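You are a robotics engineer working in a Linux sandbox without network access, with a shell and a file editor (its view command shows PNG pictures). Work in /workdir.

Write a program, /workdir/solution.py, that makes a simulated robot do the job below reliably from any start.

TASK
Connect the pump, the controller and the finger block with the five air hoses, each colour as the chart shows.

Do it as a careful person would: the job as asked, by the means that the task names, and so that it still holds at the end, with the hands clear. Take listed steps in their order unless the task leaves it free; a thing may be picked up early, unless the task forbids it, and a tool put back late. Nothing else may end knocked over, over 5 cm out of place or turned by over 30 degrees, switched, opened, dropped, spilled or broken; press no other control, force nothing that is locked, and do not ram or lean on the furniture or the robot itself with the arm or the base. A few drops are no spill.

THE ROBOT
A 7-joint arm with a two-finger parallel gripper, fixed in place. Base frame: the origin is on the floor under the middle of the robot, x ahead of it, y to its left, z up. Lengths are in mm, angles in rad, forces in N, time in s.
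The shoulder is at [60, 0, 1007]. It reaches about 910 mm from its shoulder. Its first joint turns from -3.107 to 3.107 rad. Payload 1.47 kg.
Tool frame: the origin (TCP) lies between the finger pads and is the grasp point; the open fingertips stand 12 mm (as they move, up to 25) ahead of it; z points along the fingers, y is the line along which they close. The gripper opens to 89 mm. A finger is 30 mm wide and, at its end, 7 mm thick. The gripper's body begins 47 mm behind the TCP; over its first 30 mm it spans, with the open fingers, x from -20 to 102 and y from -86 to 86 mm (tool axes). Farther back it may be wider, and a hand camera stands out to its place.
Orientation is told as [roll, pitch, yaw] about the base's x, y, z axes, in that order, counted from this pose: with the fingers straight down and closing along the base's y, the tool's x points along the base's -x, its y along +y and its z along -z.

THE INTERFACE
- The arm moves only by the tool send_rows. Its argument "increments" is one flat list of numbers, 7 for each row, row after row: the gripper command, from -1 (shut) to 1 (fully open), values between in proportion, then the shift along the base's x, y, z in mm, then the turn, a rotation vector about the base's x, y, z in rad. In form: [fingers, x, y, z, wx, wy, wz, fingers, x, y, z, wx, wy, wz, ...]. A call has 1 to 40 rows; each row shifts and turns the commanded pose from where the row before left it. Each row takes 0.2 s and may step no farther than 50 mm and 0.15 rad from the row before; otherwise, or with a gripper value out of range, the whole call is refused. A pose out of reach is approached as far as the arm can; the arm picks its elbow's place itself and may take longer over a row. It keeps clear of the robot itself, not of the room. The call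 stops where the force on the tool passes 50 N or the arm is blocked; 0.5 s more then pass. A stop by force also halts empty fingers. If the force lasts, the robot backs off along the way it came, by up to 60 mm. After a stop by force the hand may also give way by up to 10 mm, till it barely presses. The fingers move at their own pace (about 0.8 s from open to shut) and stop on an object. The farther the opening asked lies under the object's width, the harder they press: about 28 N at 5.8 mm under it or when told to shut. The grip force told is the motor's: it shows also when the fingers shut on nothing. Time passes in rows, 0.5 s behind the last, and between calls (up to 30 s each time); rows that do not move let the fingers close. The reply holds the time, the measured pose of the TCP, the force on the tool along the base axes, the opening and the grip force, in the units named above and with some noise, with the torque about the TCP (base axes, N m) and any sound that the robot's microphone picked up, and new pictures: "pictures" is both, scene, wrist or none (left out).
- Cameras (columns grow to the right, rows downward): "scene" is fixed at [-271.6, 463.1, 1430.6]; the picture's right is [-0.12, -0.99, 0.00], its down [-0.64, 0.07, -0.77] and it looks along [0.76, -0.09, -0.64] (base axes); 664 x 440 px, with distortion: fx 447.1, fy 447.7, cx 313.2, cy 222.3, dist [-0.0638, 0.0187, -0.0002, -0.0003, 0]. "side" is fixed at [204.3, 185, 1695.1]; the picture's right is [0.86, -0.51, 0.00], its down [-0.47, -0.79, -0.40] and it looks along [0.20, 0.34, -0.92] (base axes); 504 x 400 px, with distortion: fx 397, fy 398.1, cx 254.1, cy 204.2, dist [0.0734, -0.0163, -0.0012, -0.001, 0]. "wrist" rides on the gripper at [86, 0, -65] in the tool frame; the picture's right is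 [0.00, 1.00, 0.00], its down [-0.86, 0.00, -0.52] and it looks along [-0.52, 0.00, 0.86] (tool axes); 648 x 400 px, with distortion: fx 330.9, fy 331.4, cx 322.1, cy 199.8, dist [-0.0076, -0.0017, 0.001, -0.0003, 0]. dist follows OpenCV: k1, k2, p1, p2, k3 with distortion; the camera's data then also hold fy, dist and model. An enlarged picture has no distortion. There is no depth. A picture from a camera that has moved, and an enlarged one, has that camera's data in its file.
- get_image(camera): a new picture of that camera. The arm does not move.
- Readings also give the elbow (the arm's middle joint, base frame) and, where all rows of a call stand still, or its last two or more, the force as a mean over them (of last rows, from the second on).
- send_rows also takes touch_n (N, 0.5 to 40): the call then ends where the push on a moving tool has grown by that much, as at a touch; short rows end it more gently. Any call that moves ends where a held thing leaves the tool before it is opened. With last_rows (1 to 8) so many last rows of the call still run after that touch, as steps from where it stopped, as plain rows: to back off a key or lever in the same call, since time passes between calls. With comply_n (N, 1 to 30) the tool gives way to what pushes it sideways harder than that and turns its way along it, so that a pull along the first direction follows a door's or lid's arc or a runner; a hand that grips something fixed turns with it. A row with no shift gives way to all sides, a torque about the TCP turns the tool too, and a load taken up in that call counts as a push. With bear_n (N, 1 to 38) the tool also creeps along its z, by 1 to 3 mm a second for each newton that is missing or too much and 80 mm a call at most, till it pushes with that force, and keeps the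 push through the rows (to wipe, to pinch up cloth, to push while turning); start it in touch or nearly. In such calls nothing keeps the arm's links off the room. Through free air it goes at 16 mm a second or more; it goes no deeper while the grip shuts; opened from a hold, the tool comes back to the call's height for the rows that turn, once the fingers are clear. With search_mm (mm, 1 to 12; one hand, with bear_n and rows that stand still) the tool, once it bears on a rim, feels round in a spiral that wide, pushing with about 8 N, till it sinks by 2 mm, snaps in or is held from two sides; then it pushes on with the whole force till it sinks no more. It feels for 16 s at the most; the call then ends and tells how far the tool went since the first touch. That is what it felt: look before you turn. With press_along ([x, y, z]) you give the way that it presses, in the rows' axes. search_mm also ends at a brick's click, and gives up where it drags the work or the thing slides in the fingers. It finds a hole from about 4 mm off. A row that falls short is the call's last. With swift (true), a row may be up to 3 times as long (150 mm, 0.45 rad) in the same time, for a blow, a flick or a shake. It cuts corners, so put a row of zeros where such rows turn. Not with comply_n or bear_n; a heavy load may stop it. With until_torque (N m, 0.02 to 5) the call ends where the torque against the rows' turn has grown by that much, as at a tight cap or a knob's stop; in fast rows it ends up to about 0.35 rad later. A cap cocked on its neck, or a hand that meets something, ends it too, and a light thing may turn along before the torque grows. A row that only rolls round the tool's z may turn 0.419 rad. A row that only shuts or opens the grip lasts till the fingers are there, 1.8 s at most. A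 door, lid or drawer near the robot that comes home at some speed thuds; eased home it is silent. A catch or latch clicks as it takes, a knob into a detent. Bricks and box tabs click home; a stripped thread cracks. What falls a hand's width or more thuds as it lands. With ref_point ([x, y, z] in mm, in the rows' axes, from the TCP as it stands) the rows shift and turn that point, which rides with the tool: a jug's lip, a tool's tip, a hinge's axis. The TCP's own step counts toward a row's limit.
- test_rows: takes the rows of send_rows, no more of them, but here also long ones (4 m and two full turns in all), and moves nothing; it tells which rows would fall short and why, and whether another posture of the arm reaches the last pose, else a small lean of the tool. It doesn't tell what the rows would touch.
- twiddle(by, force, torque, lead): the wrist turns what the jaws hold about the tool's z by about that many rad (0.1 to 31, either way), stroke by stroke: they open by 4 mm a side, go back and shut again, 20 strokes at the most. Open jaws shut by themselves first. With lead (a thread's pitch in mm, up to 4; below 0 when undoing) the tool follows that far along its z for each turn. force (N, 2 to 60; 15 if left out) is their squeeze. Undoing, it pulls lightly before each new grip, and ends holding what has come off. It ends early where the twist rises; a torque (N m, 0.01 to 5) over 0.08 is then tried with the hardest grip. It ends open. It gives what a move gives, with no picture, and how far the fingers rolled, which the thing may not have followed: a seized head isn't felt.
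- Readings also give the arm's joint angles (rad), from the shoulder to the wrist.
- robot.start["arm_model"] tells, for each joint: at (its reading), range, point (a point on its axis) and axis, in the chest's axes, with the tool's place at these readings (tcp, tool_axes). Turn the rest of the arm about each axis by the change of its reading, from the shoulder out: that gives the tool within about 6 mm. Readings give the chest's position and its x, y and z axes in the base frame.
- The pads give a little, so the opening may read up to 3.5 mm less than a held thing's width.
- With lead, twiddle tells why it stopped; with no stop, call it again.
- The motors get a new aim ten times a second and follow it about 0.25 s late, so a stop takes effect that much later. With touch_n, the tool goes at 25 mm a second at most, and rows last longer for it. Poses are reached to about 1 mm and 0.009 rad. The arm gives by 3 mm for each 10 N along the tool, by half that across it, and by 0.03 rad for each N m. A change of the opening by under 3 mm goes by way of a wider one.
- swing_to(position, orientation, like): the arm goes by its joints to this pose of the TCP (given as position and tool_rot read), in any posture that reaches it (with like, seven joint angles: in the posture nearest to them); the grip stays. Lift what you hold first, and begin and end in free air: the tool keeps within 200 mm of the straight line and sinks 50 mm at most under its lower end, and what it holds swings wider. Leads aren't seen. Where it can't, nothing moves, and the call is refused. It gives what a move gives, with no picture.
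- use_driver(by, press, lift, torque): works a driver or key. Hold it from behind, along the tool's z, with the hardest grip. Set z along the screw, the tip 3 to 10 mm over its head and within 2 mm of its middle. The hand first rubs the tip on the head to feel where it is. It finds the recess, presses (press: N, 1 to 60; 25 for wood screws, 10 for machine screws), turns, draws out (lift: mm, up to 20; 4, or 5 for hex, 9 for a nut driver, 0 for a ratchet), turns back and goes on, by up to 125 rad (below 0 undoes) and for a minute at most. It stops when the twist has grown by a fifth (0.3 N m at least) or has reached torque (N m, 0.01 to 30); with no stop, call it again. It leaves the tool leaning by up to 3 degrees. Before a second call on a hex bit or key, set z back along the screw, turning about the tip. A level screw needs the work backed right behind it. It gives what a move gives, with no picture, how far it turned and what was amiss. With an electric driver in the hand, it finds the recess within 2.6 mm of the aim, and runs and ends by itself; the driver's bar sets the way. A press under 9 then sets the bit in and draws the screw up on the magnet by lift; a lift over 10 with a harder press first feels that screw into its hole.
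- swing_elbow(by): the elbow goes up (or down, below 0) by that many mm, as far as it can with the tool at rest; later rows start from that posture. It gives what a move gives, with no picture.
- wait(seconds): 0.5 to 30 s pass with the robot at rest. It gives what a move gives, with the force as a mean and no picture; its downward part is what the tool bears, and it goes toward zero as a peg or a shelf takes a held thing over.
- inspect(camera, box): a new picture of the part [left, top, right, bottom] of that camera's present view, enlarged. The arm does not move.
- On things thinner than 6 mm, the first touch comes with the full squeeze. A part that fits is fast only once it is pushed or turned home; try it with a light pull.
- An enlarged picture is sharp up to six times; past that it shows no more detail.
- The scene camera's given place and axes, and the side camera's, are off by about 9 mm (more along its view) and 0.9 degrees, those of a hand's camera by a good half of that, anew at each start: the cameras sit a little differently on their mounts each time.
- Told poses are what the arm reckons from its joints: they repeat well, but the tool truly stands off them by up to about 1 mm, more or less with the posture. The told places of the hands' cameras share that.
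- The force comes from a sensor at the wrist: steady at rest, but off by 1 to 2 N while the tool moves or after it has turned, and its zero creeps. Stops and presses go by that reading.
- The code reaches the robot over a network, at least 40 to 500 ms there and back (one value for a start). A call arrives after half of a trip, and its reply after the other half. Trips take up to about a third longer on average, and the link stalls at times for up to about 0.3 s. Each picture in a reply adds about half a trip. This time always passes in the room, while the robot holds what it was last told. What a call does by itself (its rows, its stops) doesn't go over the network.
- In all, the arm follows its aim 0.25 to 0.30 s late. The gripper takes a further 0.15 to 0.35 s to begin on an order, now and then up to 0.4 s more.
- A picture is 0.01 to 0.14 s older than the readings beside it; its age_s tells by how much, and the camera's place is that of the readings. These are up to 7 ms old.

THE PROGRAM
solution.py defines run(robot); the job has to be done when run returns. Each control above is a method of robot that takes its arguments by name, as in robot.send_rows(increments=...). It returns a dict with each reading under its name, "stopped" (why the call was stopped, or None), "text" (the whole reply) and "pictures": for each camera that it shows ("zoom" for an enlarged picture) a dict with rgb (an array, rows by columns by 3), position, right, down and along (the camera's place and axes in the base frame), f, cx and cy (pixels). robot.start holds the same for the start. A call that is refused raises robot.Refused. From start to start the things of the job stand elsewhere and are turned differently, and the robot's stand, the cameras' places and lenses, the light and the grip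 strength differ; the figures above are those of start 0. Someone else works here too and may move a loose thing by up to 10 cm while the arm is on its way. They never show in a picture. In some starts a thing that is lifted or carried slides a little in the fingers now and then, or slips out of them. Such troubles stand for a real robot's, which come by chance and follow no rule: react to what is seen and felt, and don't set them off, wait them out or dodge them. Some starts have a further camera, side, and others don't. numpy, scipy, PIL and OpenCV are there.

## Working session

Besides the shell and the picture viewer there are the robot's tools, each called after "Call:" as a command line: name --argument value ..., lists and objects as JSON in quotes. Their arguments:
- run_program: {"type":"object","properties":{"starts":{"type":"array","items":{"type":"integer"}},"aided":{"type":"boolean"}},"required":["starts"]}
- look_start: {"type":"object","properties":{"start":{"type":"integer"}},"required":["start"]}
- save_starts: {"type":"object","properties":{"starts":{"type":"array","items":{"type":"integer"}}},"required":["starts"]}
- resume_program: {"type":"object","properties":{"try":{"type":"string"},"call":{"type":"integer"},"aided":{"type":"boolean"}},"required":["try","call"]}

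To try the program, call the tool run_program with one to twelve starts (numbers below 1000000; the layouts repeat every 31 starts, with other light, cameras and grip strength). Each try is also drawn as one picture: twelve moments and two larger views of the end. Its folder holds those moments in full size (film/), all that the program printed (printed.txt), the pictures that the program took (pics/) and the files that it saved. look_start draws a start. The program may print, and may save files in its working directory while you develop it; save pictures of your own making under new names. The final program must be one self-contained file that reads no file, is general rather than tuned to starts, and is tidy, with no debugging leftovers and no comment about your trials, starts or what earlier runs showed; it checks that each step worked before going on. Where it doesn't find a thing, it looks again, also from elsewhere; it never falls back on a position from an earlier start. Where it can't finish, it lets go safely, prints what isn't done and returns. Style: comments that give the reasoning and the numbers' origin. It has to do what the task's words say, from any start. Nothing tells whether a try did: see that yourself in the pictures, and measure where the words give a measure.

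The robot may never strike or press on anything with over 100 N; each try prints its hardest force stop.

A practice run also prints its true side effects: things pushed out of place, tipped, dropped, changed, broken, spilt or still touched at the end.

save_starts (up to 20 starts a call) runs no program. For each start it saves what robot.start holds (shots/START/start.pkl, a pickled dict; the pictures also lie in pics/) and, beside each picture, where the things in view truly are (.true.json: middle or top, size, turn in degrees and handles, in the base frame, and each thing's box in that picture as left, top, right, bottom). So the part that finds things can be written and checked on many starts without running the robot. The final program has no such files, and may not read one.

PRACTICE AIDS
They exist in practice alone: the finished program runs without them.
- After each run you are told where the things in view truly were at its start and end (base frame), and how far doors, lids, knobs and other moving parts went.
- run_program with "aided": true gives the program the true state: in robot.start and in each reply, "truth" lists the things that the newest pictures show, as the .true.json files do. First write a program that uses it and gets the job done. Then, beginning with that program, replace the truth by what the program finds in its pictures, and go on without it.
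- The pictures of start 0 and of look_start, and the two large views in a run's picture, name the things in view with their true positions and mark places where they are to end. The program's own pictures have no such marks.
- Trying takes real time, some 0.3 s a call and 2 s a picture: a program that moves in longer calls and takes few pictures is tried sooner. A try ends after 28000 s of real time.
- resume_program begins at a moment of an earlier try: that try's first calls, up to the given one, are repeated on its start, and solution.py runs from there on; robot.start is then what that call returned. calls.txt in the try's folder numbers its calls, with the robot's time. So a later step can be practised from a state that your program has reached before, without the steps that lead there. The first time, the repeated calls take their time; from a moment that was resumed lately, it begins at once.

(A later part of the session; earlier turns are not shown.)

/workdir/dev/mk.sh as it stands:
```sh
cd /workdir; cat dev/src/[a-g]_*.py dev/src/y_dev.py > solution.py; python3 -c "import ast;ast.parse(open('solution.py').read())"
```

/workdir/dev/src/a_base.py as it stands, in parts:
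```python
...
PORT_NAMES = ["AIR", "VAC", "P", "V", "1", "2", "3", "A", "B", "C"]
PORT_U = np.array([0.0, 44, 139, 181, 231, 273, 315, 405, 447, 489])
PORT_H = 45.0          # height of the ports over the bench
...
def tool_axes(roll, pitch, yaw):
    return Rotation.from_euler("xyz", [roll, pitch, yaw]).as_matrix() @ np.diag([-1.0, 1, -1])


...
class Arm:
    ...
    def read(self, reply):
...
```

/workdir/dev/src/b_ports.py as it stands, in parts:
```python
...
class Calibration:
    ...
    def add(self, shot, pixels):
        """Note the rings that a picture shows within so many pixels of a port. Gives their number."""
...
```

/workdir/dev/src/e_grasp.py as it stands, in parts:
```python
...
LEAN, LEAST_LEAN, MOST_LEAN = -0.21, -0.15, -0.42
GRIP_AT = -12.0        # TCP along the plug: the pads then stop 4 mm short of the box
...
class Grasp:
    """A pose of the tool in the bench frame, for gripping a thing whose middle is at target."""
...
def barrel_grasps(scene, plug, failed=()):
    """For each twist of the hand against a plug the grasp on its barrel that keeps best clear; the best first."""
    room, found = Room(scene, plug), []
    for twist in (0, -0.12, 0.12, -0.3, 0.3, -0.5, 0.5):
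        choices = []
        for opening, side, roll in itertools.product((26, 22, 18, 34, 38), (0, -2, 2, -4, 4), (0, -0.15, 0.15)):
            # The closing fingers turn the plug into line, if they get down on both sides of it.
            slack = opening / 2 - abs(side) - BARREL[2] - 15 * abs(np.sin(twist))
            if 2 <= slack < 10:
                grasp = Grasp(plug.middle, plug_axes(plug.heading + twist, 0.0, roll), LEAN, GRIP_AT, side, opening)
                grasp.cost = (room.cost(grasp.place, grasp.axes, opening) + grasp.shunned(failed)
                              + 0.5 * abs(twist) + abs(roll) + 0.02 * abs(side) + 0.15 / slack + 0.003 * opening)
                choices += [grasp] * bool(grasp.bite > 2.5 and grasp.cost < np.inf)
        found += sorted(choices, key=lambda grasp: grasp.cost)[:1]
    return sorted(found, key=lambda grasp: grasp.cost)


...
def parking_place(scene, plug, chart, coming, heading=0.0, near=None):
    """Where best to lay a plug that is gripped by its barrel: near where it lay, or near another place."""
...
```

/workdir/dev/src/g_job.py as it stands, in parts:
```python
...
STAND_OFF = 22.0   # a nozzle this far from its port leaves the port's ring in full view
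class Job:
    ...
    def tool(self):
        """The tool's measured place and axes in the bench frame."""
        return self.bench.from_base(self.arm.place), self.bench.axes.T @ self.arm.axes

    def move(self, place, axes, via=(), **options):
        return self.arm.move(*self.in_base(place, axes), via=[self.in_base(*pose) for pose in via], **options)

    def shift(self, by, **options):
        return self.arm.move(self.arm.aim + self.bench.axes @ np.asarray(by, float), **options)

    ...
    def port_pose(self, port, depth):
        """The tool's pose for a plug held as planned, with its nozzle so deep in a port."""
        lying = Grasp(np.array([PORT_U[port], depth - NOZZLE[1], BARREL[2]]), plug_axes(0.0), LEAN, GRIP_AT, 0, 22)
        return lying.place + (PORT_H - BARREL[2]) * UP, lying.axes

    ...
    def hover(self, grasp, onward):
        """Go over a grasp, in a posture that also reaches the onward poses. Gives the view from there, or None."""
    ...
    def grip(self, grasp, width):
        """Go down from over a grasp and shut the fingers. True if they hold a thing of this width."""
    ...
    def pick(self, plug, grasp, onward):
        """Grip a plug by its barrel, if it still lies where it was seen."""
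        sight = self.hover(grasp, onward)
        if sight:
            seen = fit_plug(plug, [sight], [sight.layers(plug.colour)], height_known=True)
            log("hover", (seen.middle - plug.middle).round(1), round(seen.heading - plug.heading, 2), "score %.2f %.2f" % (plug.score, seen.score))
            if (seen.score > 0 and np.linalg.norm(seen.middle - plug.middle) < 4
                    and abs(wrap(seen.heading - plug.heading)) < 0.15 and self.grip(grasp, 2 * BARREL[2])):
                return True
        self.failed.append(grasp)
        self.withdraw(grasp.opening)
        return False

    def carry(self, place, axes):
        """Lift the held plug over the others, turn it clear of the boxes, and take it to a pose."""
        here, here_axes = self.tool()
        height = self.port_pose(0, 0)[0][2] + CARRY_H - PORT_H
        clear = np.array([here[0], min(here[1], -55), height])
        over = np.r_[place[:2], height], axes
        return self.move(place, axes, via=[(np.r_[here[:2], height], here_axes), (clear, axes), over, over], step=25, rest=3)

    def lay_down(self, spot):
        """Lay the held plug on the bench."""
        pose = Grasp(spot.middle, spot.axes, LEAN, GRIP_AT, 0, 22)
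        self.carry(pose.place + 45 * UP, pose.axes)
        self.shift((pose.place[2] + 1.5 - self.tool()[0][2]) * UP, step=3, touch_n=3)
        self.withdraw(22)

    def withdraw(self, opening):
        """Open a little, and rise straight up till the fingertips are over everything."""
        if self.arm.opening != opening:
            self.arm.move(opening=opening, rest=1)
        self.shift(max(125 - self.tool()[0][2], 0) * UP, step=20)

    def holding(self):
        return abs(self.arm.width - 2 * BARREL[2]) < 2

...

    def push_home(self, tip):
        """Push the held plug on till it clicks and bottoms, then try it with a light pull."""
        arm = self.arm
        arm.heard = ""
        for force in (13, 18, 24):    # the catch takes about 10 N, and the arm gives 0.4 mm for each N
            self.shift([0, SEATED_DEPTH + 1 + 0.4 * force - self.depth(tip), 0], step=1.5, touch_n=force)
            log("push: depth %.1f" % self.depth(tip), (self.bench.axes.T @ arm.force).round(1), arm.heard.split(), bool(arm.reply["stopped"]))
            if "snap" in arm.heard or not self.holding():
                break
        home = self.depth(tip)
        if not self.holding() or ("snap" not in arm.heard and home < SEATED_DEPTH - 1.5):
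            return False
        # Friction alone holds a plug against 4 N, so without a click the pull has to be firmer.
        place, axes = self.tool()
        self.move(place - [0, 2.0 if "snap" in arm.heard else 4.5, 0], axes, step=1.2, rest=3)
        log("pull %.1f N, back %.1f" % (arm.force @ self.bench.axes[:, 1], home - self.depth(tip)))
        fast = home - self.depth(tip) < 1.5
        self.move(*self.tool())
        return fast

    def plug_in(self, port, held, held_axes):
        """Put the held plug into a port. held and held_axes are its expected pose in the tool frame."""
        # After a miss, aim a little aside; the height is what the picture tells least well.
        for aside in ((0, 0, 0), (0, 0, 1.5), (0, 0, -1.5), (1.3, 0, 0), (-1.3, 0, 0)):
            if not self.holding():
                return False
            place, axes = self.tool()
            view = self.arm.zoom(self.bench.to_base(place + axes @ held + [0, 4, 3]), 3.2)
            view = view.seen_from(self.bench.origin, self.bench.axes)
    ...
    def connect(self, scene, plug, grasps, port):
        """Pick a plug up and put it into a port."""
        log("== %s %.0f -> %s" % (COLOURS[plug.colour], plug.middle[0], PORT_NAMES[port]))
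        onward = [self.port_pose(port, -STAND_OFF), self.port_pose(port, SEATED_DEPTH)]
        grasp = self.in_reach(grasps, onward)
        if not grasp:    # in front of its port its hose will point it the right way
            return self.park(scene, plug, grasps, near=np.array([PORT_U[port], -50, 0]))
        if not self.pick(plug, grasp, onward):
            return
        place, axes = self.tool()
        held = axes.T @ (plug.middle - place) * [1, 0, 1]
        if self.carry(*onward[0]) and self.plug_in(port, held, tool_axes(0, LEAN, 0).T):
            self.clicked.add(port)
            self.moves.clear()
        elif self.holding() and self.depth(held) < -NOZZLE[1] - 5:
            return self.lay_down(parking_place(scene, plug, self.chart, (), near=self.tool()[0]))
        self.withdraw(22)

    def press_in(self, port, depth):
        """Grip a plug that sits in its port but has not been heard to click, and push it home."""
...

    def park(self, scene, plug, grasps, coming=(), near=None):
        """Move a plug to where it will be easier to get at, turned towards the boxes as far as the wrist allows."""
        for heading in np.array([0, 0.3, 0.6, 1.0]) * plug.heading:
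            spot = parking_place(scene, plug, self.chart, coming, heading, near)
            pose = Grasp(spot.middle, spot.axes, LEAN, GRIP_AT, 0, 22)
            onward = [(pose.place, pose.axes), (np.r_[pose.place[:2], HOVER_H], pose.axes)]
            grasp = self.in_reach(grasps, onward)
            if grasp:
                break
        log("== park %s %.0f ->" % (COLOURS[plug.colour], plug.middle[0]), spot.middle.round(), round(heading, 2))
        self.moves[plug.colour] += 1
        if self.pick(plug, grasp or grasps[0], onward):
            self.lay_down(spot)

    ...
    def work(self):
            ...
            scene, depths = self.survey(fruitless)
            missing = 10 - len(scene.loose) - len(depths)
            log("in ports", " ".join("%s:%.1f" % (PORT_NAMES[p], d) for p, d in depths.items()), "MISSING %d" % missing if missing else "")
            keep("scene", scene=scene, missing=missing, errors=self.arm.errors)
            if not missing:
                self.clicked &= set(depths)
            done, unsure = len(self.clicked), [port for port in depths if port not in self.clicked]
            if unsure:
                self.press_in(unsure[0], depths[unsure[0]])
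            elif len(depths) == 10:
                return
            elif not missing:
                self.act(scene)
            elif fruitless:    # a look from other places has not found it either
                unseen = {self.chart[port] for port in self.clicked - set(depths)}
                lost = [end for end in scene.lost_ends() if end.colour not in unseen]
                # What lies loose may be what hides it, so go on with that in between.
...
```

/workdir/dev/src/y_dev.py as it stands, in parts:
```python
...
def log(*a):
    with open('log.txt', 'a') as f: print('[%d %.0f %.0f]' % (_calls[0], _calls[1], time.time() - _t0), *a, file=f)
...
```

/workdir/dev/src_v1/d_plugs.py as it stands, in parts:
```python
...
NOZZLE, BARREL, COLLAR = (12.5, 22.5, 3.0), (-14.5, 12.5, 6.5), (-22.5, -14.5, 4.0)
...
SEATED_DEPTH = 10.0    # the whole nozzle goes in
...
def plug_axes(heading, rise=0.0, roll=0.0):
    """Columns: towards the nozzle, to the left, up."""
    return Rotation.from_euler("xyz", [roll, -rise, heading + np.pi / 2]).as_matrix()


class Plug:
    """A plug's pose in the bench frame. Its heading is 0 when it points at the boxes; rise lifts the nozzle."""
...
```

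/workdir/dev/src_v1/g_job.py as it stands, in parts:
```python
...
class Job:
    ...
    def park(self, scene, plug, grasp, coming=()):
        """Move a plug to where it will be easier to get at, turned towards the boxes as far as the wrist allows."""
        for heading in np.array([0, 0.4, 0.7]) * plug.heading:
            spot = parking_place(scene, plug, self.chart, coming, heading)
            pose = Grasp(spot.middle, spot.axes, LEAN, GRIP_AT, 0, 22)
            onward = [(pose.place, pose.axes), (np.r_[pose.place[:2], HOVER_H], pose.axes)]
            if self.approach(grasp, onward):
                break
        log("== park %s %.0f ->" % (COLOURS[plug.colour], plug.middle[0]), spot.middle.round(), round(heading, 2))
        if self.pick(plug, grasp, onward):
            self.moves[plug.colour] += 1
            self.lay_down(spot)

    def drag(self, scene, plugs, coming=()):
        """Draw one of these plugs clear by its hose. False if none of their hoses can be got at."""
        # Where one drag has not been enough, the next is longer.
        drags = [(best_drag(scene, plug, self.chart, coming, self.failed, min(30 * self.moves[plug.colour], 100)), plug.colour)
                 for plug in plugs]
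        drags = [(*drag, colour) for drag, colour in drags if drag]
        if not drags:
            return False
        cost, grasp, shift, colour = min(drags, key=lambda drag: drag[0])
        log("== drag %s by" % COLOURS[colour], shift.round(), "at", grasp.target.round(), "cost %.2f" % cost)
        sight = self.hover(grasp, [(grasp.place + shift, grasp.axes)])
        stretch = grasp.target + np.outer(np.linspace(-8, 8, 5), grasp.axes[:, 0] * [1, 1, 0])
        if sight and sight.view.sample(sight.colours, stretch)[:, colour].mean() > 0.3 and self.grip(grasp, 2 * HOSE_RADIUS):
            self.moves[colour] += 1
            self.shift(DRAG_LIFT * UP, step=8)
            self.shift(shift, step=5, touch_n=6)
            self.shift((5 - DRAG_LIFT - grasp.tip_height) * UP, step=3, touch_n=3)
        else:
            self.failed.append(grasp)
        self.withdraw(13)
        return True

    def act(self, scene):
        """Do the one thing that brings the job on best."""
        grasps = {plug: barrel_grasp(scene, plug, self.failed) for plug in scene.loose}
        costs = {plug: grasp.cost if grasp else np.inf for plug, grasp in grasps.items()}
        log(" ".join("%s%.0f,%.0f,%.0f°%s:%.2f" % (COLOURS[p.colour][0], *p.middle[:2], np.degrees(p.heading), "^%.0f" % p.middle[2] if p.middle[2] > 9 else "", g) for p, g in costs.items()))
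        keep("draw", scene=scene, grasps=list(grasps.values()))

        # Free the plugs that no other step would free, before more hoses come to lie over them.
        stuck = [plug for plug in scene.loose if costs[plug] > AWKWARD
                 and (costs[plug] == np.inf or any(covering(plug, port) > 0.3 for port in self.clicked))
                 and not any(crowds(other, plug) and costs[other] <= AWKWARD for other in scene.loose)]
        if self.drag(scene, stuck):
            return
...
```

View /workdir/runs/017_start97/film.png

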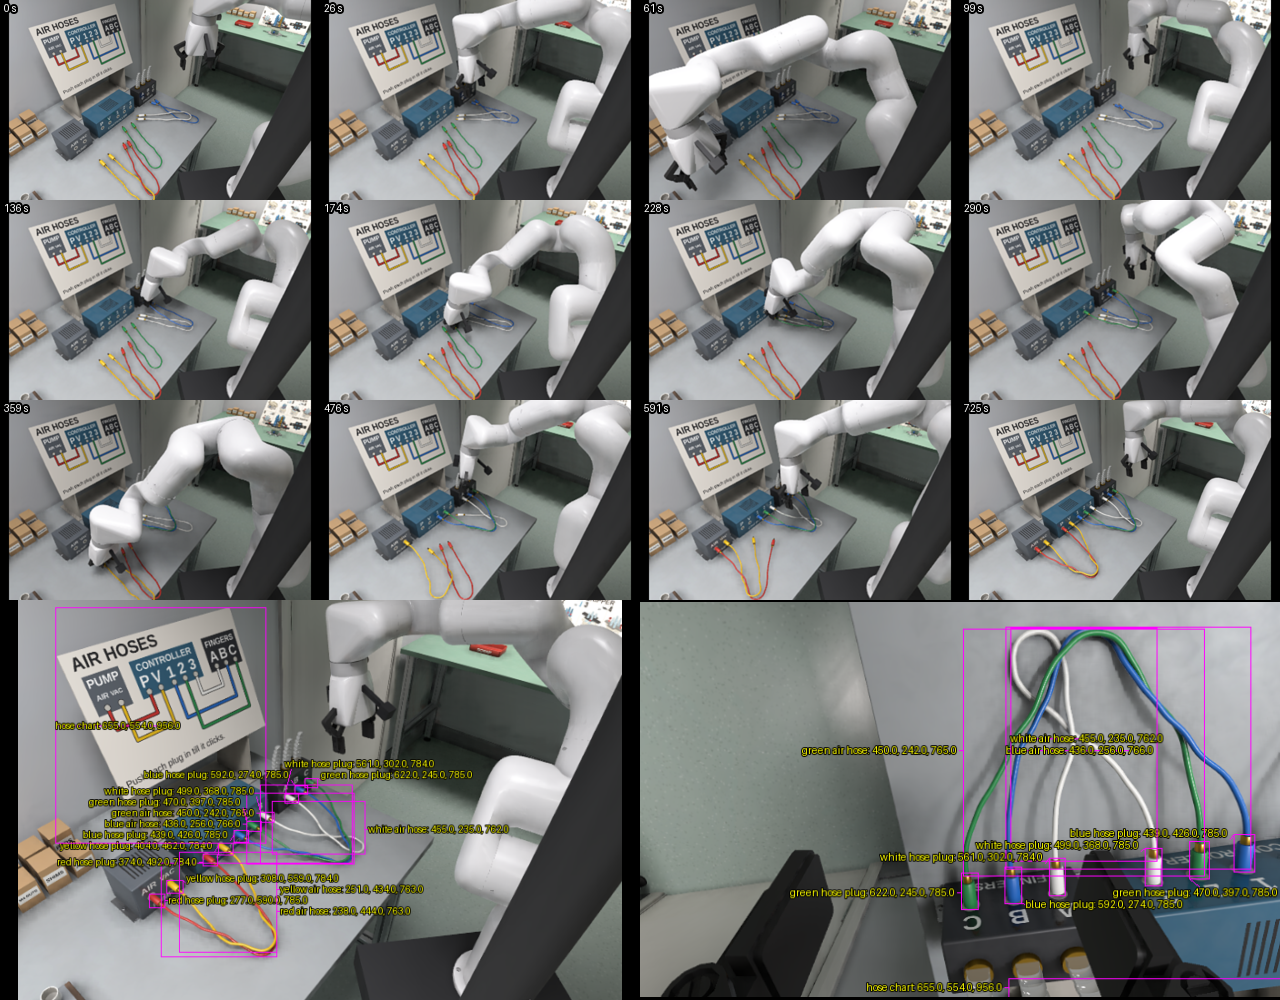

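```bash
cd /workdir && grep -n "" runs/017_start97/log.txt | sed -n '/white 313 -> A/,/white 333/p' | cut -c1-260; sed -n '162,192p' runs/017_start97/replies.txt | cut -c1-250; grep "in ports" runs/017_start97/log.txt | tail -8
```

```text
75:[158 388 631] == white 313 -> A
76:[159 396 637] hover [-0.3 -0.7  0. ] 0.0 score 0.59 0.15
77:[161 402 646] down: touched True short 0.3 bite 2.6 [-0.5 -1.2  0.3]
78:[163 404 649] width 12.0
79:[165 408 664] held [ 1.07  0.07 -0.69] [-0.    -0.012  0.01 ] 0.79 port [-0.27 -0.   -0.3 ] 0.68
80:[169 416 679] aligned [ 0.1 -4.8  0.3] level -0.20 touch [-0.   3.2  0.1] [ 0.4 -3.1  0.3]
81:[170 418 683] STOP stopped in row 8: the held thing left the tool; the commanded pose is now the measured one
82:[170 418 683] push: depth 13.6 [ 0.2 -0.1  1.1] [] True
83:[180 433 709] in ports VAC:9.5 1:10.5 2:12.5 A:5.0 B:13.0 C:12.5 
84:[180 433 709] == press in A 5.0
85:[183 444 718] down: touched False short 0.2 bite 7.0 [-0.4 -0.2  0.2]
86:[184 446 721] width 12.8
87:[185 448 724] push: depth 5.6 [0.2 0.6 0.2] [] True
88:[186 450 728] push: depth 6.8 [0.1 0.4 0.2] [] True
89:[187 453 732] push: depth 8.6 [ 0.5 -0.1  0.1] [] True
90:[188 455 735] pull 9.1 N, back 0.4
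91:[195 466 752] in ports VAC:11.0 1:11.0 2:11.5 A:9.0 B:12.5 C:12.5 
92:[195 466 752] r166,-131,-23°:0.10 r133,-112,-30°:0.11 w333,-44,40°:0.11 y94,-93,-4°:0.11
93:[195 466 754] == white 333 -> 3
162 send_rows 1 {'pictures': 'none'} [402.8, [447.9, 321.6, 771.4], [-0.152, -0.208, 1.197], [0.1, 0.0, -0.2], 26.4, [-0.426, 0.761, 1.114, 2.224, -1.311, 0.665, -2.726], None, None]
163 send_rows 3 {'pictures': 'none'} [404.5, [448.0, 321.6, 771.9], [-0.154, -0.208, 1.197], [0.8, 0.1, 1.5], 12.0, [-0.426, 0.759, 1.115, 2.224, -1.311, 0.665, -2.726], None, None]
164 send_rows 16 {'pictures': 'none'} [408.3, [530.3, 271.3, 806.0], [0.0, -0.21, 0.789], [0.1, 0.5, -0.1], 12.0, [-0.557, 0.787, 1.14, 2.063, -1.025, 0.738, -2.758], None, None]
165 inspect 0 {'camera': 'wrist', 'box': [220, 216, 422, 341]} [None, None, None, None, None, None, None, None]
166 send_rows 3 {'pictures': 'none'} [410.2, [542.5, 283.7, 811.0], [0.0, -0.199, 0.789], [0.2, 0.6, -0.2], 12.0, [-0.499, 0.813, 1.127, 1.984, -1.0, 0.787, -2.777], None, None]
167 send_rows 3 {'pictures': 'none'} [411.4, [543.4, 282.5, 811.6], [0.0, -0.197, 0.789], [0.4, 0.7, -0.1], 12.0, [-0.503, 0.813, 1.131, 1.984, -0.998, 0.789, -2.78], None, None]
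168 send_rows 3 {'pictures': 'none'} [412.6, [543.3, 282.5, 811.6], [0.0, -0.197, 0.789], [0.4, 0.7, -0.1], 12.0, [-0.503, 0.813, 1.131, 1.984, -0.998, 0.789, -2.78], None, None]
169 send_rows 11 {'pictures': 'none', 'touch_n': 5} [415.5, [548.8, 288.3, 811.5], [0.0, -0.195, 0.787], [-1.9, -2.5, 0.3], 12.0, [-0.473, 0.827, 1.117, 1.95, -0.997, 0.803, -2.782], None, None]
170 send_rows 9 {'pictures': 'none', 'touch_n': 13} [417.5, [555.5, 296.3, 812.3], [0.0, -0.197, 0.789], [0.1, -0.2, 1.1], 0.0, [-0.44, 0.843, 1.107, 1.911, -0.993, 0.817, -2.787], None, 'stopped in row 8: the held thing left the tool; the commanded 
171 send_rows 9 {'pictures': 'none', 'touch_n': 15} [419.9, [530.0, 270.6, 812.0], [0.0, -0.199, 0.789], [0.0, 0.0, 0.2], 0.0, [-0.562, 0.775, 1.154, 2.056, -0.995, 0.759, -2.777], None, None]
172 send_rows 3 {'pictures': 'none'} [421.2, [529.9, 270.7, 811.7], [0.0, -0.197, 0.789], [0.2, 0.1, 0.3], 0.0, [-0.56, 0.775, 1.154, 2.056, -0.995, 0.759, -2.777], None, None]
173 send_rows 2 {'pictures': 'none'} [422.6, [529.9, 270.7, 811.7], [0.0, -0.197, 0.789], [0.3, 0.2, 0.2], 22.0, [-0.56, 0.775, 1.154, 2.056, -0.995, 0.759, -2.777], None, None]
174 send_rows 3 {'pictures': 'none'} [423.8, [530.0, 270.2, 864.8], [0.0, -0.199, 0.789], [0.1, -0.2, -0.2], 22.0, [-0.648, 0.709, 1.288, 2.042, -0.878, 0.848, -2.843], None, None]
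175 send_rows 6 {'pictures': 'wrist'} [425.6, [530.8, 96.1, 950.2], [0.001, 0.204, 0.487], [0.4, 0.1, 0.3], 88.8, [-0.857, 0.588, 1.346, 1.773, -0.567, 1.48, -2.995], None, None]
176 send_rows 4 {'pictures': 'wrist'} [427.1, [439.5, 184.1, 950.7], [0.0, 0.202, 0.634], [0.2, 0.1, -0.2], 88.8, [-0.951, 0.569, 1.649, 2.009, -0.545, 1.44, -2.859], None, None]
177 send_rows 4 {'pictures': 'wrist'} [428.8, [349.0, 274.0, 950.3], [0.0, 0.202, 0.787], [0.4, 0.0, 0.1], 88.8, [-0.808, 0.534, 1.765, 2.1, -0.48, 1.401, -2.747], None, None]
178 send_rows 4 {'pictures': 'wrist'} [430.2, [255.8, 368.0, 950.5], [-0.002, 0.202, 0.787], [0.4, -0.1, 0.3], 88.8, [-0.449, 0.398, 1.648, 2.054, -0.319, 1.326, -2.576], None, None]
179 send_rows 4 {'pictures': 'wrist'} [431.7, [162.2, 461.2, 950.3], [-0.002, 0.204, 0.787], [0.6, -0.6, 0.3], 88.8, [0.18, 0.469, 1.314, 1.855, -0.33, 1.339, -2.323], None, None]
180 send_rows 4 {'pictures': 'wrist'} [433.2, [68.7, 554.1, 950.0], [-0.002, 0.204, 0.787], [0.6, 0.0, 0.0], 88.8, [0.721, 0.696, 1.101, 1.491, -0.449, 1.44, -2.091], None, None]
181 send_rows 16 {'pictures': 'wrist'} [440.0, [549.3, 290.3, 840.3], [0.005, -0.209, 0.785], [0.2, 0.0, 0.0], 22.0, [-0.415, 0.651, 1.03, 1.972, -0.757, 0.723, -2.913], None, None]
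182 send_rows 6 {'pictures': 'none', 'touch_n': 8} [442.0, [548.6, 290.2, 813.9], [0.005, -0.209, 0.787], [-0.1, 0.3, 0.4], 22.0, [-0.375, 0.689, 0.97, 1.979, -0.812, 0.675, -2.882], None, None]
183 send_rows 9 {'pictures': 'none', 'touch_n': 3} [444.4, [549.2, 289.5, 804.5], [0.005, -0.209, 0.787], [0.3, 0.1, -0.3], 22.0, [-0.361, 0.705, 0.948, 1.979, -0.831, 0.66, -2.869], None, None]
184 send_rows 3 {'pictures': 'none'} [446.4, [549.1, 289.7, 804.6], [0.005, -0.209, 0.787], [-0.1, 0.5, -0.3], 12.8, [-0.361, 0.705, 0.948, 1.979, -0.831, 0.66, -2.869], None, None]
185 send_rows 8 {'pictures': 'none', 'touch_n': 13} [448.2, [549.7, 290.4, 804.1], [0.003, -0.199, 0.787], [0.6, 0.3, 0.2], 12.8, [-0.353, 0.709, 0.946, 1.967, -0.827, 0.677, -2.873], None, "stopped in row 6: the force on the tool changed by as much 
186 send_rows 9 {'pictures': 'none', 'touch_n': 18} [450.3, [550.6, 291.1, 802.9], [0.0, -0.201, 0.785], [0.4, 0.2, 0.2], 12.8, [-0.346, 0.71, 0.939, 1.965, -0.833, 0.672, -2.866], None, "stopped in row 8: the force on the tool changed by as much as 
187 send_rows 10 {'pictures': 'none', 'touch_n': 24} [452.6, [551.8, 292.5, 803.5], [-0.004, -0.199, 0.787], [0.3, -0.4, 0.1], 12.8, [-0.337, 0.712, 0.935, 1.957, -0.833, 0.679, -2.864], None, "stopped in row 9: the force on the tool changed by as mu
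188 send_rows 7 {'pictures': 'none'} [454.6, [551.4, 292.1, 804.9], [-0.007, -0.207, 0.794], [7.4, 5.4, -0.1], 12.8, [-0.346, 0.705, 0.939, 1.967, -0.838, 0.667, -2.868], None, None]
189 send_rows 1 {'pictures': 'none'} [455.4, [551.4, 292.1, 804.9], [-0.007, -0.207, 0.794], [7.2, 5.2, 0.0], 12.8, [-0.346, 0.705, 0.939, 1.967, -0.838, 0.667, -2.868], None, None]
190 send_rows 2 {'pictures': 'none'} [457.5, [551.4, 292.1, 804.9], [-0.007, -0.207, 0.794], [0.0, 0.2, -0.2], 21.6, [-0.344, 0.705, 0.939, 1.967, -0.838, 0.668, -2.868], None, None]
191 send_rows 4 {'pictures': 'none'} [458.9, [548.4, 289.3, 864.2], [-0.005, -0.195, 0.792], [0.0, -0.2, -0.2], 21.6, [-0.44, 0.609, 1.073, 1.957, -0.705, 0.784, -2.946], None, None]
192 send_rows 5 {'pictures': 'wrist'} [460.5, [533.9, 162.6, 949.7], [0.002, 0.195, 0.635], [0.2, -0.4, 0.4], 88.8, [-0.597, 0.555, 1.194, 1.696, -0.522, 1.463, -3.063], None, None]
[180 433 709] in ports VAC:9.5 1:10.5 2:12.5 A:5.0 B:13.0 C:12.5 
[195 466 752] in ports VAC:11.0 1:11.0 2:11.5 A:9.0 B:12.5 C:12.5 
[215 511 819] in ports VAC:11.0 1:10.5 2:12.0 3:11.0 A:9.0 B:11.0 C:11.5 
[234 555 881] in ports AIR:11.5 VAC:9.5 1:11.0 2:12.0 3:12.0 A:8.5 B:12.5 C:13.0 
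[252 598 936] in ports AIR:13.0 VAC:9.5 1:10.0 2:12.0 3:11.5 A:9.5 B:13.0 C:13.0 
[269 639 995] in ports AIR:12.5 VAC:10.5 1:11.5 2:12.0 3:11.5 A:9.0 B:12.0 C:12.5 
[289 682 1061] in ports AIR:12.0 VAC:10.5 V:12.5 1:11.0 2:12.0 3:12.0 A:9.0 B:12.5 C:13.0 
[309 722 1135] in ports AIR:11.5 VAC:10.5 P:12.0 V:10.5 1:10.5 2:12.0 3:12.0 A:9.0 B:12.0 C:12.5 
```

```bash
cd /workdir && sed -n '/white 276 -> A/,/white 237/p' runs/017_start102/log.txt | cut -c1-200 | grep -v "°" | head -60; sed -n '27,36p' runs/017_start102/replies.txt | cut -c1-250
```

```text
[27 69 118] == white 276 -> A
[28 84 128] hover [-0.2 -0.3  0. ] 0.0 score 0.56 -0.07
[35 95 145] TEXT out of reach, approached as far as the arm can: row 2 (row 2: the arm is stretched; short by 32.0 mm and 0.0 rad)
[35 95 151] in ports  
[35 95 155] == blue 463 -> B
[36 108 164] hover [-0.1 -0.2  0. ] 0.0 score 0.64 0.63
[38 114 169] down: touched True short 0.9 bite 5.5 [0.6 0.3 0.9]
[40 116 173] width 12.7
[42 120 182] held [-0.63 -0.05  0.1 ] [-0.    -0.009  0.003] 0.77 port [-0.    0.   -0.15] 0.72
[46 127 194] aligned [ 0.4 -3.6  0.5] level -0.20 touch [-0.3  4.   0.3] [-0.  -3.3  1.4]
[47 130 200] push: depth 11.0 [ 0.1 -0.6 -0.4] ['snap'] True
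[48 131 203] pull 3.0 N, back 0.2
[55 141 223] in ports B:12.0 
[55 141 226] == white 276 -> A
[56 153 234] hover [-0.5 -0.1  0. ] 0.02 score 0.59 -0.05
[63 164 258] in ports B:13.0 
[63 164 261] == white 231 -> A
[64 177 271] hover [-0.2 -0.3  0. ] 0.02 score 0.62 -0.13
[66 181 276] TEXT out of reach, approached as far as the arm can: row 8 (row 8: the arm is stretched; short by 45.0 mm and 0.052 rad)
[71 188 294] in ports B:12.5 
[71 188 298] == white 276 -> A
[72 200 307] hover [0. 0. 0.] 0.0 score 0.69 -0.28
[79 212 325] TEXT out of reach, approached as far as the arm can: row 2 (row 2: the arm is stretched; short by 40.0 mm and 0.0 rad)
[79 212 330] in ports B:12.5 
[79 212 334] == white 276 -> A
[80 225 343] hover [-0.3  0.2  0. ] 0.0 score 0.57 0.04
[82 232 349] down: touched True short -0.2 bite 5.7 [-0.2  0.1 -0.2]
[84 235 353] width 12.7
[86 239 366] held [ 0.82 -0.4  -0.33] [ 0.    -0.005 -0.015] 0.83 port [-0.26  0.   -0.02] 0.72
[88 244 374] aligned [-0.2 -3.7 -0.3] level -0.20 touch [-0.2  4.7 -0.3] [ 0.7 -3.3  0.8]
[89 246 379] push: depth 11.8 [  1.6 -12.5   0.6] ['snap'] False
[90 249 382] pull 3.0 N, back -0.1
[97 259 400] in ports A:11.5 B:12.0 
[97 259 403] == white 237 -> 3
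27 send_rows 5 {'pictures': 'wrist'} [68.8, [32.5, 663.3, 949.2], [-0.003, 0.199, 0.634], [-0.2, 0.2, 0.0], 88.8, [1.353, 1.108, 0.824, 0.501, -0.543, 1.766, -2.035], None, None]
28 send_rows 13 {'pictures': 'wrist'} [83.5, [335.2, 398.6, 839.0], [0.0, -0.207, 0.902], [-0.1, -0.2, 0.1], 25.6, [-0.335, 0.534, 1.321, 2.295, -0.902, 0.677, -2.436], None, None]
29 send_rows 2 {'pictures': 'none'} [84.6, [334.9, 398.5, 864.9], [-0.002, -0.207, 0.902], [-0.2, -0.1, -0.2], 25.6, [-0.426, 0.513, 1.438, 2.286, -0.833, 0.73, -2.482], None, None]
30 send_rows 8 {'pictures': 'wrist'} [86.8, [576.3, 231.1, 948.9], [0.0, 0.204, 0.782], [0.0, 0.0, -0.1], 88.8, [-0.283, 0.846, 1.201, 1.33, -0.763, 1.669, -3.061], None, None]
31 send_rows 4 {'pictures': 'wrist'} [88.5, [482.2, 325.5, 948.9], [-0.004, 0.204, 0.783], [-0.2, 0.1, -0.1], 88.8, [-0.194, 0.773, 1.26, 1.506, -0.679, 1.599, -2.824], None, None]
32 send_rows 4 {'pictures': 'wrist'} [90.1, [389.2, 418.4, 949.2], [-0.004, 0.204, 0.783], [-0.3, 0.0, -0.1], 88.8, [0.023, 0.782, 1.276, 1.511, -0.648, 1.581, -2.592], None, None]
33 send_rows 4 {'pictures': 'wrist'} [91.7, [295.7, 512.2, 948.7], [-0.003, 0.204, 0.782], [-0.3, -0.3, -0.1], 88.8, [0.368, 0.841, 1.199, 1.351, -0.641, 1.604, -2.403], None, None]
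34 send_rows 4 {'pictures': 'wrist'} [93.3, [202.2, 605.3, 948.8], [-0.004, 0.204, 0.784], [-0.1, 0.3, -0.3], 88.8, [0.826, 0.988, 1.075, 0.942, -0.675, 1.712, -2.297], None, None]
35 send_rows 4 {'pictures': 'wrist'} [94.7, [162.0, 644.9, 948.6], [0.002, 0.199, 0.785], [-0.4, 0.1, -0.3], 88.8, [1.232, 1.178, 0.927, 0.335, -0.71, 1.897, -2.389], None, None]
36 send_rows 14 {'pictures': 'wrist'} [108.0, [513.1, 318.9, 839.9], [0.002, -0.206, 0.447], [-0.2, 0.2, -0.1], 22.4, [-0.377, 0.644, 1.096, 2.019, -0.902, 0.778, -2.365], None, None]
```

```bash
cd /workdir && python3 - <<'E'
import glob,re
rows=[]
for f in sorted(glob.glob('runs/01[0-7]*/log.txt')):
    t=open(f).read()
    for blk in re.split(r'\n(?=\[[^\]]*\] == )',t):
        m=re.search(r'== (\w+) (-?\d+) -> (\w+)',blk)
        if not m: continue
        d=re.search(r'short (-?[\d.]+) bite ([\d.]+)',blk); w=re.search(r'width ([\d.]+)',blk); h=re.search(r'hover .* score (-?[\d.]+) (-?[\d.]+)',blk)
        if h and float(h[2])<0.25: print('lowhover',f[5:16],m[0],h[1],h[2])
        if not(d and w): continue
        n=len(re.findall('aligned',blk))
        res='snap' if 'snap' in blk else 'left' if 'left the tool' in blk else 'slid' if 'slid' in blk else 'none'
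        if res!='snap' or float(w[1])<12.5 or float(d[2])-float(d[1])<4.2 or n>1: print(f[5:16],m[0],'short',d[1],'bite',d[2],'w',w[1],res,n, re.findall(r'push: depth ([\d.]+)',blk))
        rows.append(res)
import collections;print(collections.Counter(rows))
E
```

```text
lowhover 010_start58 == white 320 -> 3 0.39 0.15
011_start58 == blue 556 -> 1 short 0.5 bite 6.7 w 12.9 none 0 []
011_start58 == blue 542 -> 1 short 0.3 bite 5.5 w 12.9 none 0 []
012_start66 == blue 441 -> B short 0.4 bite 3.1 w 12.8 snap 1 ['5.7', '9.9']
012_start83 == red 162 -> P short 0.2 bite 3.1 w 12.9 snap 1 ['10.9']
012_start83 == green 141 -> 2 short 0.0 bite 7.0 w 12.9 snap 2 ['11.6']
012_start83 == green 150 -> C short -0.1 bite 6.3 w 4.5 none 0 []
012_start83 == white 369 -> A short 0.2 bite 7.0 w 12.9 slid 0 []
014_start94 == white 306 -> 3 short 0.9 bite 6.8 w 12.9 left 0 []
014_start94 == white 402 -> A short 0.1 bite 7.0 w 12.9 snap 2 ['11.1']
014_start94 == yellow 7 -> V short 1.4 bite 5.5 w 12.9 snap 1 ['11.1']
015_start12 == white 404 -> A short -0.9 bite 7.0 w 12.8 snap 2 ['11.2']
015_start12 == yellow 123 -> V short -0.3 bite 5.5 w 13.2 slid 0 []
015_start95 == blue 492 -> B short 1.4 bite 5.5 w 13.3 slid 0 []
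015_start95 == blue 455 -> B short 1.4 bite 5.5 w 12.7 slid 0 []
015_start95 == green 271 -> 2 short 1.3 bite 5.5 w 13.3 slid 0 []
015_start95 == blue 454 -> B short 0.8 bite 5.5 w 12.7 slid 0 []
015_start95 == blue 450 -> B short 0.9 bite 5.5 w 12.7 slid 0 []
015_start95 == blue 458 -> B short 1.4 bite 5.5 w 12.7 slid 0 []
015_start95 == blue 457 -> B short 0.5 bite 5.5 w 12.7 slid 0 []
lowhover 016_start95 == white 357 -> A 0.60 0.24
016_start95 == red 169 -> P short -0.3 bite 5.9 w 12.7 slid 1 ['6.0', '6.3', '7.3']
lowhover 017_start10 == white 276 -> A 0.56 -0.07
lowhover 017_start10 == white 276 -> A 0.59 -0.05
lowhover 017_start10 == white 231 -> A 0.62 -0.13
lowhover 017_start10 == white 276 -> A 0.69 -0.28
lowhover 017_start10 == white 276 -> A 0.57 0.04
lowhover 017_start10 == white 237 -> 3 0.60 0.21
017_start10 == green 234 -> C short 0.3 bite 5.5 w 12.7 snap 2 ['10.8']
017_start97 == blue 436 -> B short 1.0 bite 7.0 w 12.8 slid 0 []
lowhover 017_start97 == white 313 -> A 0.59 0.15
017_start97 == white 313 -> A short 0.3 bite 2.6 w 12.0 left 1 ['13.6']
017_start97 == red 194 -> P short 2.7 bite 5.9 w 12.0 snap 1 ['10.8']
Counter({'snap': 90, 'slid': 11, 'none': 3, 'left': 2})
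```

```bash
cd /workdir && python3 - <<'E'
p='dev/src/g_job.py'; s=open(p).read()
a=s.index("    def push_home"); b=s.index("    def plug_in")
s=s[:a]+'''    def push_home(self, tip):
        """Push the held plug on till it clicks, then try it with a light pull. Without the click it is only jammed."""
        arm = self.arm
        arm.heard = ""
        for force in (13, 18):    # the catch takes about 10 N, and the arm gives 0.4 mm for each N
            self.shift([0, SEATED_DEPTH + 1 + 0.4 * force - self.depth(tip), 0], step=1.5, touch_n=force)
            log("push: depth %.1f" % self.depth(tip), (self.bench.axes.T @ arm.force).round(1), arm.heard.split(), bool(arm.reply["stopped"]))
            if "snap" in arm.heard or not self.holding():
                break
        if "snap" not in arm.heard or not self.holding():
            return False
        home = self.depth(tip)
        place, axes = self.tool()
        self.move(place - [0, 2, 0], axes, step=1.2, rest=3)
        log("pull %.1f N, back %.1f" % (arm.force @ self.bench.axes[:, 1], home - self.depth(tip)))
        fast = home - self.depth(tip) < 1.5
        self.move(*self.tool())
        return fast

'''+s[b:]
a=s.index("        if not self.pick(plug, grasp, onward):\n            return\n        place, axes"); b=s.index("    def park(")
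s=s[:a]+'''        if self.pick(plug, grasp, onward):
            self.deliver(scene, plug, port, lambda: self.carry(*onward[0]))

    def deliver(self, scene, plug, port, bring):
        """Bring the plug that has just been gripped to its port and put it in, or else lay it down."""
        place, axes = self.tool()
        held = axes.T @ (plug.middle - place) * [1, 0, 1]
        if bring() and self.plug_in(port, held, tool_axes(0, LEAN, 0).T):
            self.clicked.add(port)
            self.moves.clear()
        elif self.holding() and self.depth(held) < -NOZZLE[1] - 5:
            return self.lay_down(parking_place(scene, plug, self.chart, (), near=self.tool()[0]))
        self.withdraw(22)

    def replug(self, scene, port, depth):
        """Draw out a plug that sits in its port without having clicked, and put it in anew.

        It hangs askew there, so pushing it on would jam it.
        """
        log("== replug", PORT_NAMES[port], depth)
        depth = min(depth, SEATED_DEPTH)
        droop = 0.2 * (1 - depth / SEATED_DEPTH)
        plug = Plug(self.chart[port], [PORT_U[port], 0, PORT_H] + (depth - NOZZLE[1]) * plug_axes(0.0, droop)[:, 0], 0.0, droop)
        grasp = Grasp(plug.middle, plug.axes, LEAN, GRIP_AT, 0, 22)

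        def draw_out():
            # Friction alone holds a plug against 4 N; one that stands 12 N has clicked in unheard.
            if self.shift([0, -depth - 4, 0], step=1.2, touch_n=12):
                return self.move(*self.port_pose(port, -STAND_OFF), step=8, rest=2)
            if self.holding():
                self.clicked.add(port)
            return False

        if self.hover(grasp, []) and self.grip(grasp, 2 * BARREL[2]):
            return self.deliver(scene, plug, port, draw_out)
        self.withdraw(22)

'''+s[b:]
s=s.replace("self.press_in(unsure[0], depths[unsure[0]])","self.replug(scene, unsure[0], depths[unsure[0]])")
s=s.replace('''            if (seen.score > 0 and''','''            # A bare bench scores -1; a white plug in the hand's shade may score as little as -0.3.
            if (seen.score > -0.45 and''')
open(p,'w').write(s)
p='dev/src/e_grasp.py'; s=open(p).read()
s=s.replace("+ 0.5 * abs(twist) + abs(roll) + 0.02 * abs(side) + 0.15 / slack + 0.003 * opening)","+ 0.5 * abs(twist) + abs(roll) + 0.02 * abs(side) + 0.15 / slack + 0.003 * opening\n                              + 0.15 * max(4 - grasp.bite, 0))")
open(p,'w').write(s)
E
sh dev/mk.sh; echo runs/017_start97 > dev/resume.txt; echo "[1,4,5,8,9]" > dev/clicked.txt; ls dev/hook.py; cat dev/cap.txt; sed -n '172,176p' runs/017_start97/calls.txt | cut -c1-150
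```

```text
2400
172 421.2 s send_rows
173 422.6 s send_rows
174 423.8 s send_rows
175 425.6 s send_rows
176 427.1 s send_rowsls: cannot access 'dev/hook.py': No such file or directory
```

Call:
resume_program --try "017_start97" --call 174

```text
start 97: the program ran to its end; ended at 727 s after 140 calls; force stops 0; side effects: none; picture: runs/018_start97/film.png
truly, at the start (base frame, mm): red air hose middle [185.0, 349.0, 744.0]; red hose plug middle [304.0, 411.0, 746.0], turned -71.0 degrees; red hose plug middle [317.0, 391.0, 746.0], turned -66.0 degrees; yellow air hose middle [142.0, 394.0, 744.0]; yellow hose plug middle [233.0, 498.0, 746.0], turned -51.0 degrees; yellow hose plug middle [258.0, 464.0, 746.0], turned -48.0 degrees; blue air hose middle [484.0, 150.0, 743.0]; blue hose plug middle [576.0, 238.0, 749.0], turned -62.0 degrees; blue hose plug middle [569.0, 257.0, 746.0], turned -31.0 degrees; green air hose middle [290.0, 328.0, 743.0]; green hose plug middle [400.0, 409.0, 746.0], turned -63.0 degrees; green hose plug middle [421.0, 368.0, 746.0], turned -63.0 degrees; white air hose middle [465.0, 195.0, 746.0]; white hose plug middle [460.0, 333.0, 746.0], turned -3.0 degrees; white hose plug middle [485.0, 328.0, 746.0], turned 0.0 degrees
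truly, at the end (base frame, mm): red air hose middle [238.0, 444.0, 763.0]; red hose plug middle [277.0, 590.0, 785.0], turned -44.0 degrees; red hose plug middle [374.0, 492.0, 784.0], turned -46.0 degrees; yellow air hose middle [251.0, 434.0, 763.0]; yellow hose plug middle [308.0, 559.0, 784.0], turned -46.0 degrees; yellow hose plug middle [404.0, 463.0, 785.0], turned -46.0 degrees; blue air hose middle [436.0, 256.0, 766.0]; blue hose plug middle [440.0, 426.0, 785.0], turned -44.0 degrees; blue hose plug middle [592.0, 274.0, 785.0], turned -45.0 degrees; green air hose middle [450.0, 242.0, 765.0]; green hose plug middle [470.0, 397.0, 785.0], turned -45.0 degrees; green hose plug middle [622.0, 245.0, 785.0], turned -46.0 degrees; white air hose middle [458.0, 235.0, 761.0]; white hose plug middle [563.0, 304.0, 785.0], turned -45.0 degrees; white hose plug middle [499.0, 368.0, 784.0], turned -45.0 degrees; hose chart middle [655.0, 554.0, 956.0], turned -47.0 degrees
All ten plugs are in their ports.
```

```bash
cd /workdir && head -24 runs/018_start97/log.txt | cut -c1-200; cat > dev/chk.py <<'E'
"""Check a run's final plug positions (from the result file) against the row: prints the depth spread."""
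import sys,re,glob,os,numpy as np
for d in sorted(glob.glob('/workdir/runs/%s_*'%sys.argv[1])):
    print(os.path.basename(d), [f for f in os.listdir(d) if not f.endswith('.pkl')])
E
python3 dev/chk.py 018
```

```text
[5 431 560] in ports VAC:10.5 1:10.0 2:12.0 A:4.5 B:12.5 C:12.5 
[5 431 560] == replug A 4.5
[8 441 568] down: touched False short 0.3 bite 4.6 [-0.1 -0.2  0.3]
[9 443 571] width 12.8
[12 447 582] held [ 0.64 -0.13 -0.77] [-0.     0.028 -0.009] 0.84 port [-0.2   0.   -0.37] 0.84
[16 454 594] aligned [ 0.9 -3.5  0.1] level -0.24 touch [ 0.   4.2 -0.2] [-0.9 -3.3  0.9]
[17 457 600] push: depth 10.8 [ 0.4 -1.2 -1.1] ['snap'] True
[18 458 603] pull 3.2 N, back -0.0
[25 469 618] in ports VAC:10.5 1:10.5 2:12.0 A:11.0 B:12.5 C:12.5 
[25 469 618] r133,-112,-30°:0.10 r166,-132,-23°:0.10 w335,-43,42°:0.11 y94,-94,-4°:0.10
[25 469 619] == white 335 -> 3
[26 479 627] swing [0.38 0.16 0.21 1.98 0.17 0.89 2.11]
[27 480 630] hover [0.  0.7 0. ] 0.0 score 0.67 0.47
[29 487 634] down: touched True short 0.4 bite 5.9 [-0.5  0.1  0.4]
[31 489 637] width 12.8
[33 493 651] held [ 0.62 -0.34 -0.6 ] [0.    0.    0.009] 0.85 port [-0.04  0.   -0.37] 0.82
[35 498 661] aligned [ 0.1 -3.4  0.4] level -0.21 touch [ 0.1  4.  -0. ] [ 0.2 -3.5  1. ]
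[36 500 665] push: depth 10.8 [ -0.  -14.6   3.7] ['snap'] False
[37 503 668] pull 2.8 N, back 0.0
[44 514 684] in ports VAC:11.5 1:11.5 2:12.5 3:11.0 A:12.5 B:12.5 C:12.5 
[44 514 684] r166,-131,-23°:0.11 r133,-112,-30°:0.10 y95,-93,-4°:0.10
[44 514 685] == red 133 -> AIR
[45 524 691] swing [ 1.3  -0.03 -0.16  2.2  -0.22  0.85 -2.13]
[46 525 693] hover [ 0.2 -0.1  0. ] 0.0 score 0.64 0.61
018_start97 ['log.txt', 'film', 'calls.txt', 'solution.py', 'replies.txt', 'printed.txt', 'pics', 'scenes.png', 'film.png']
```

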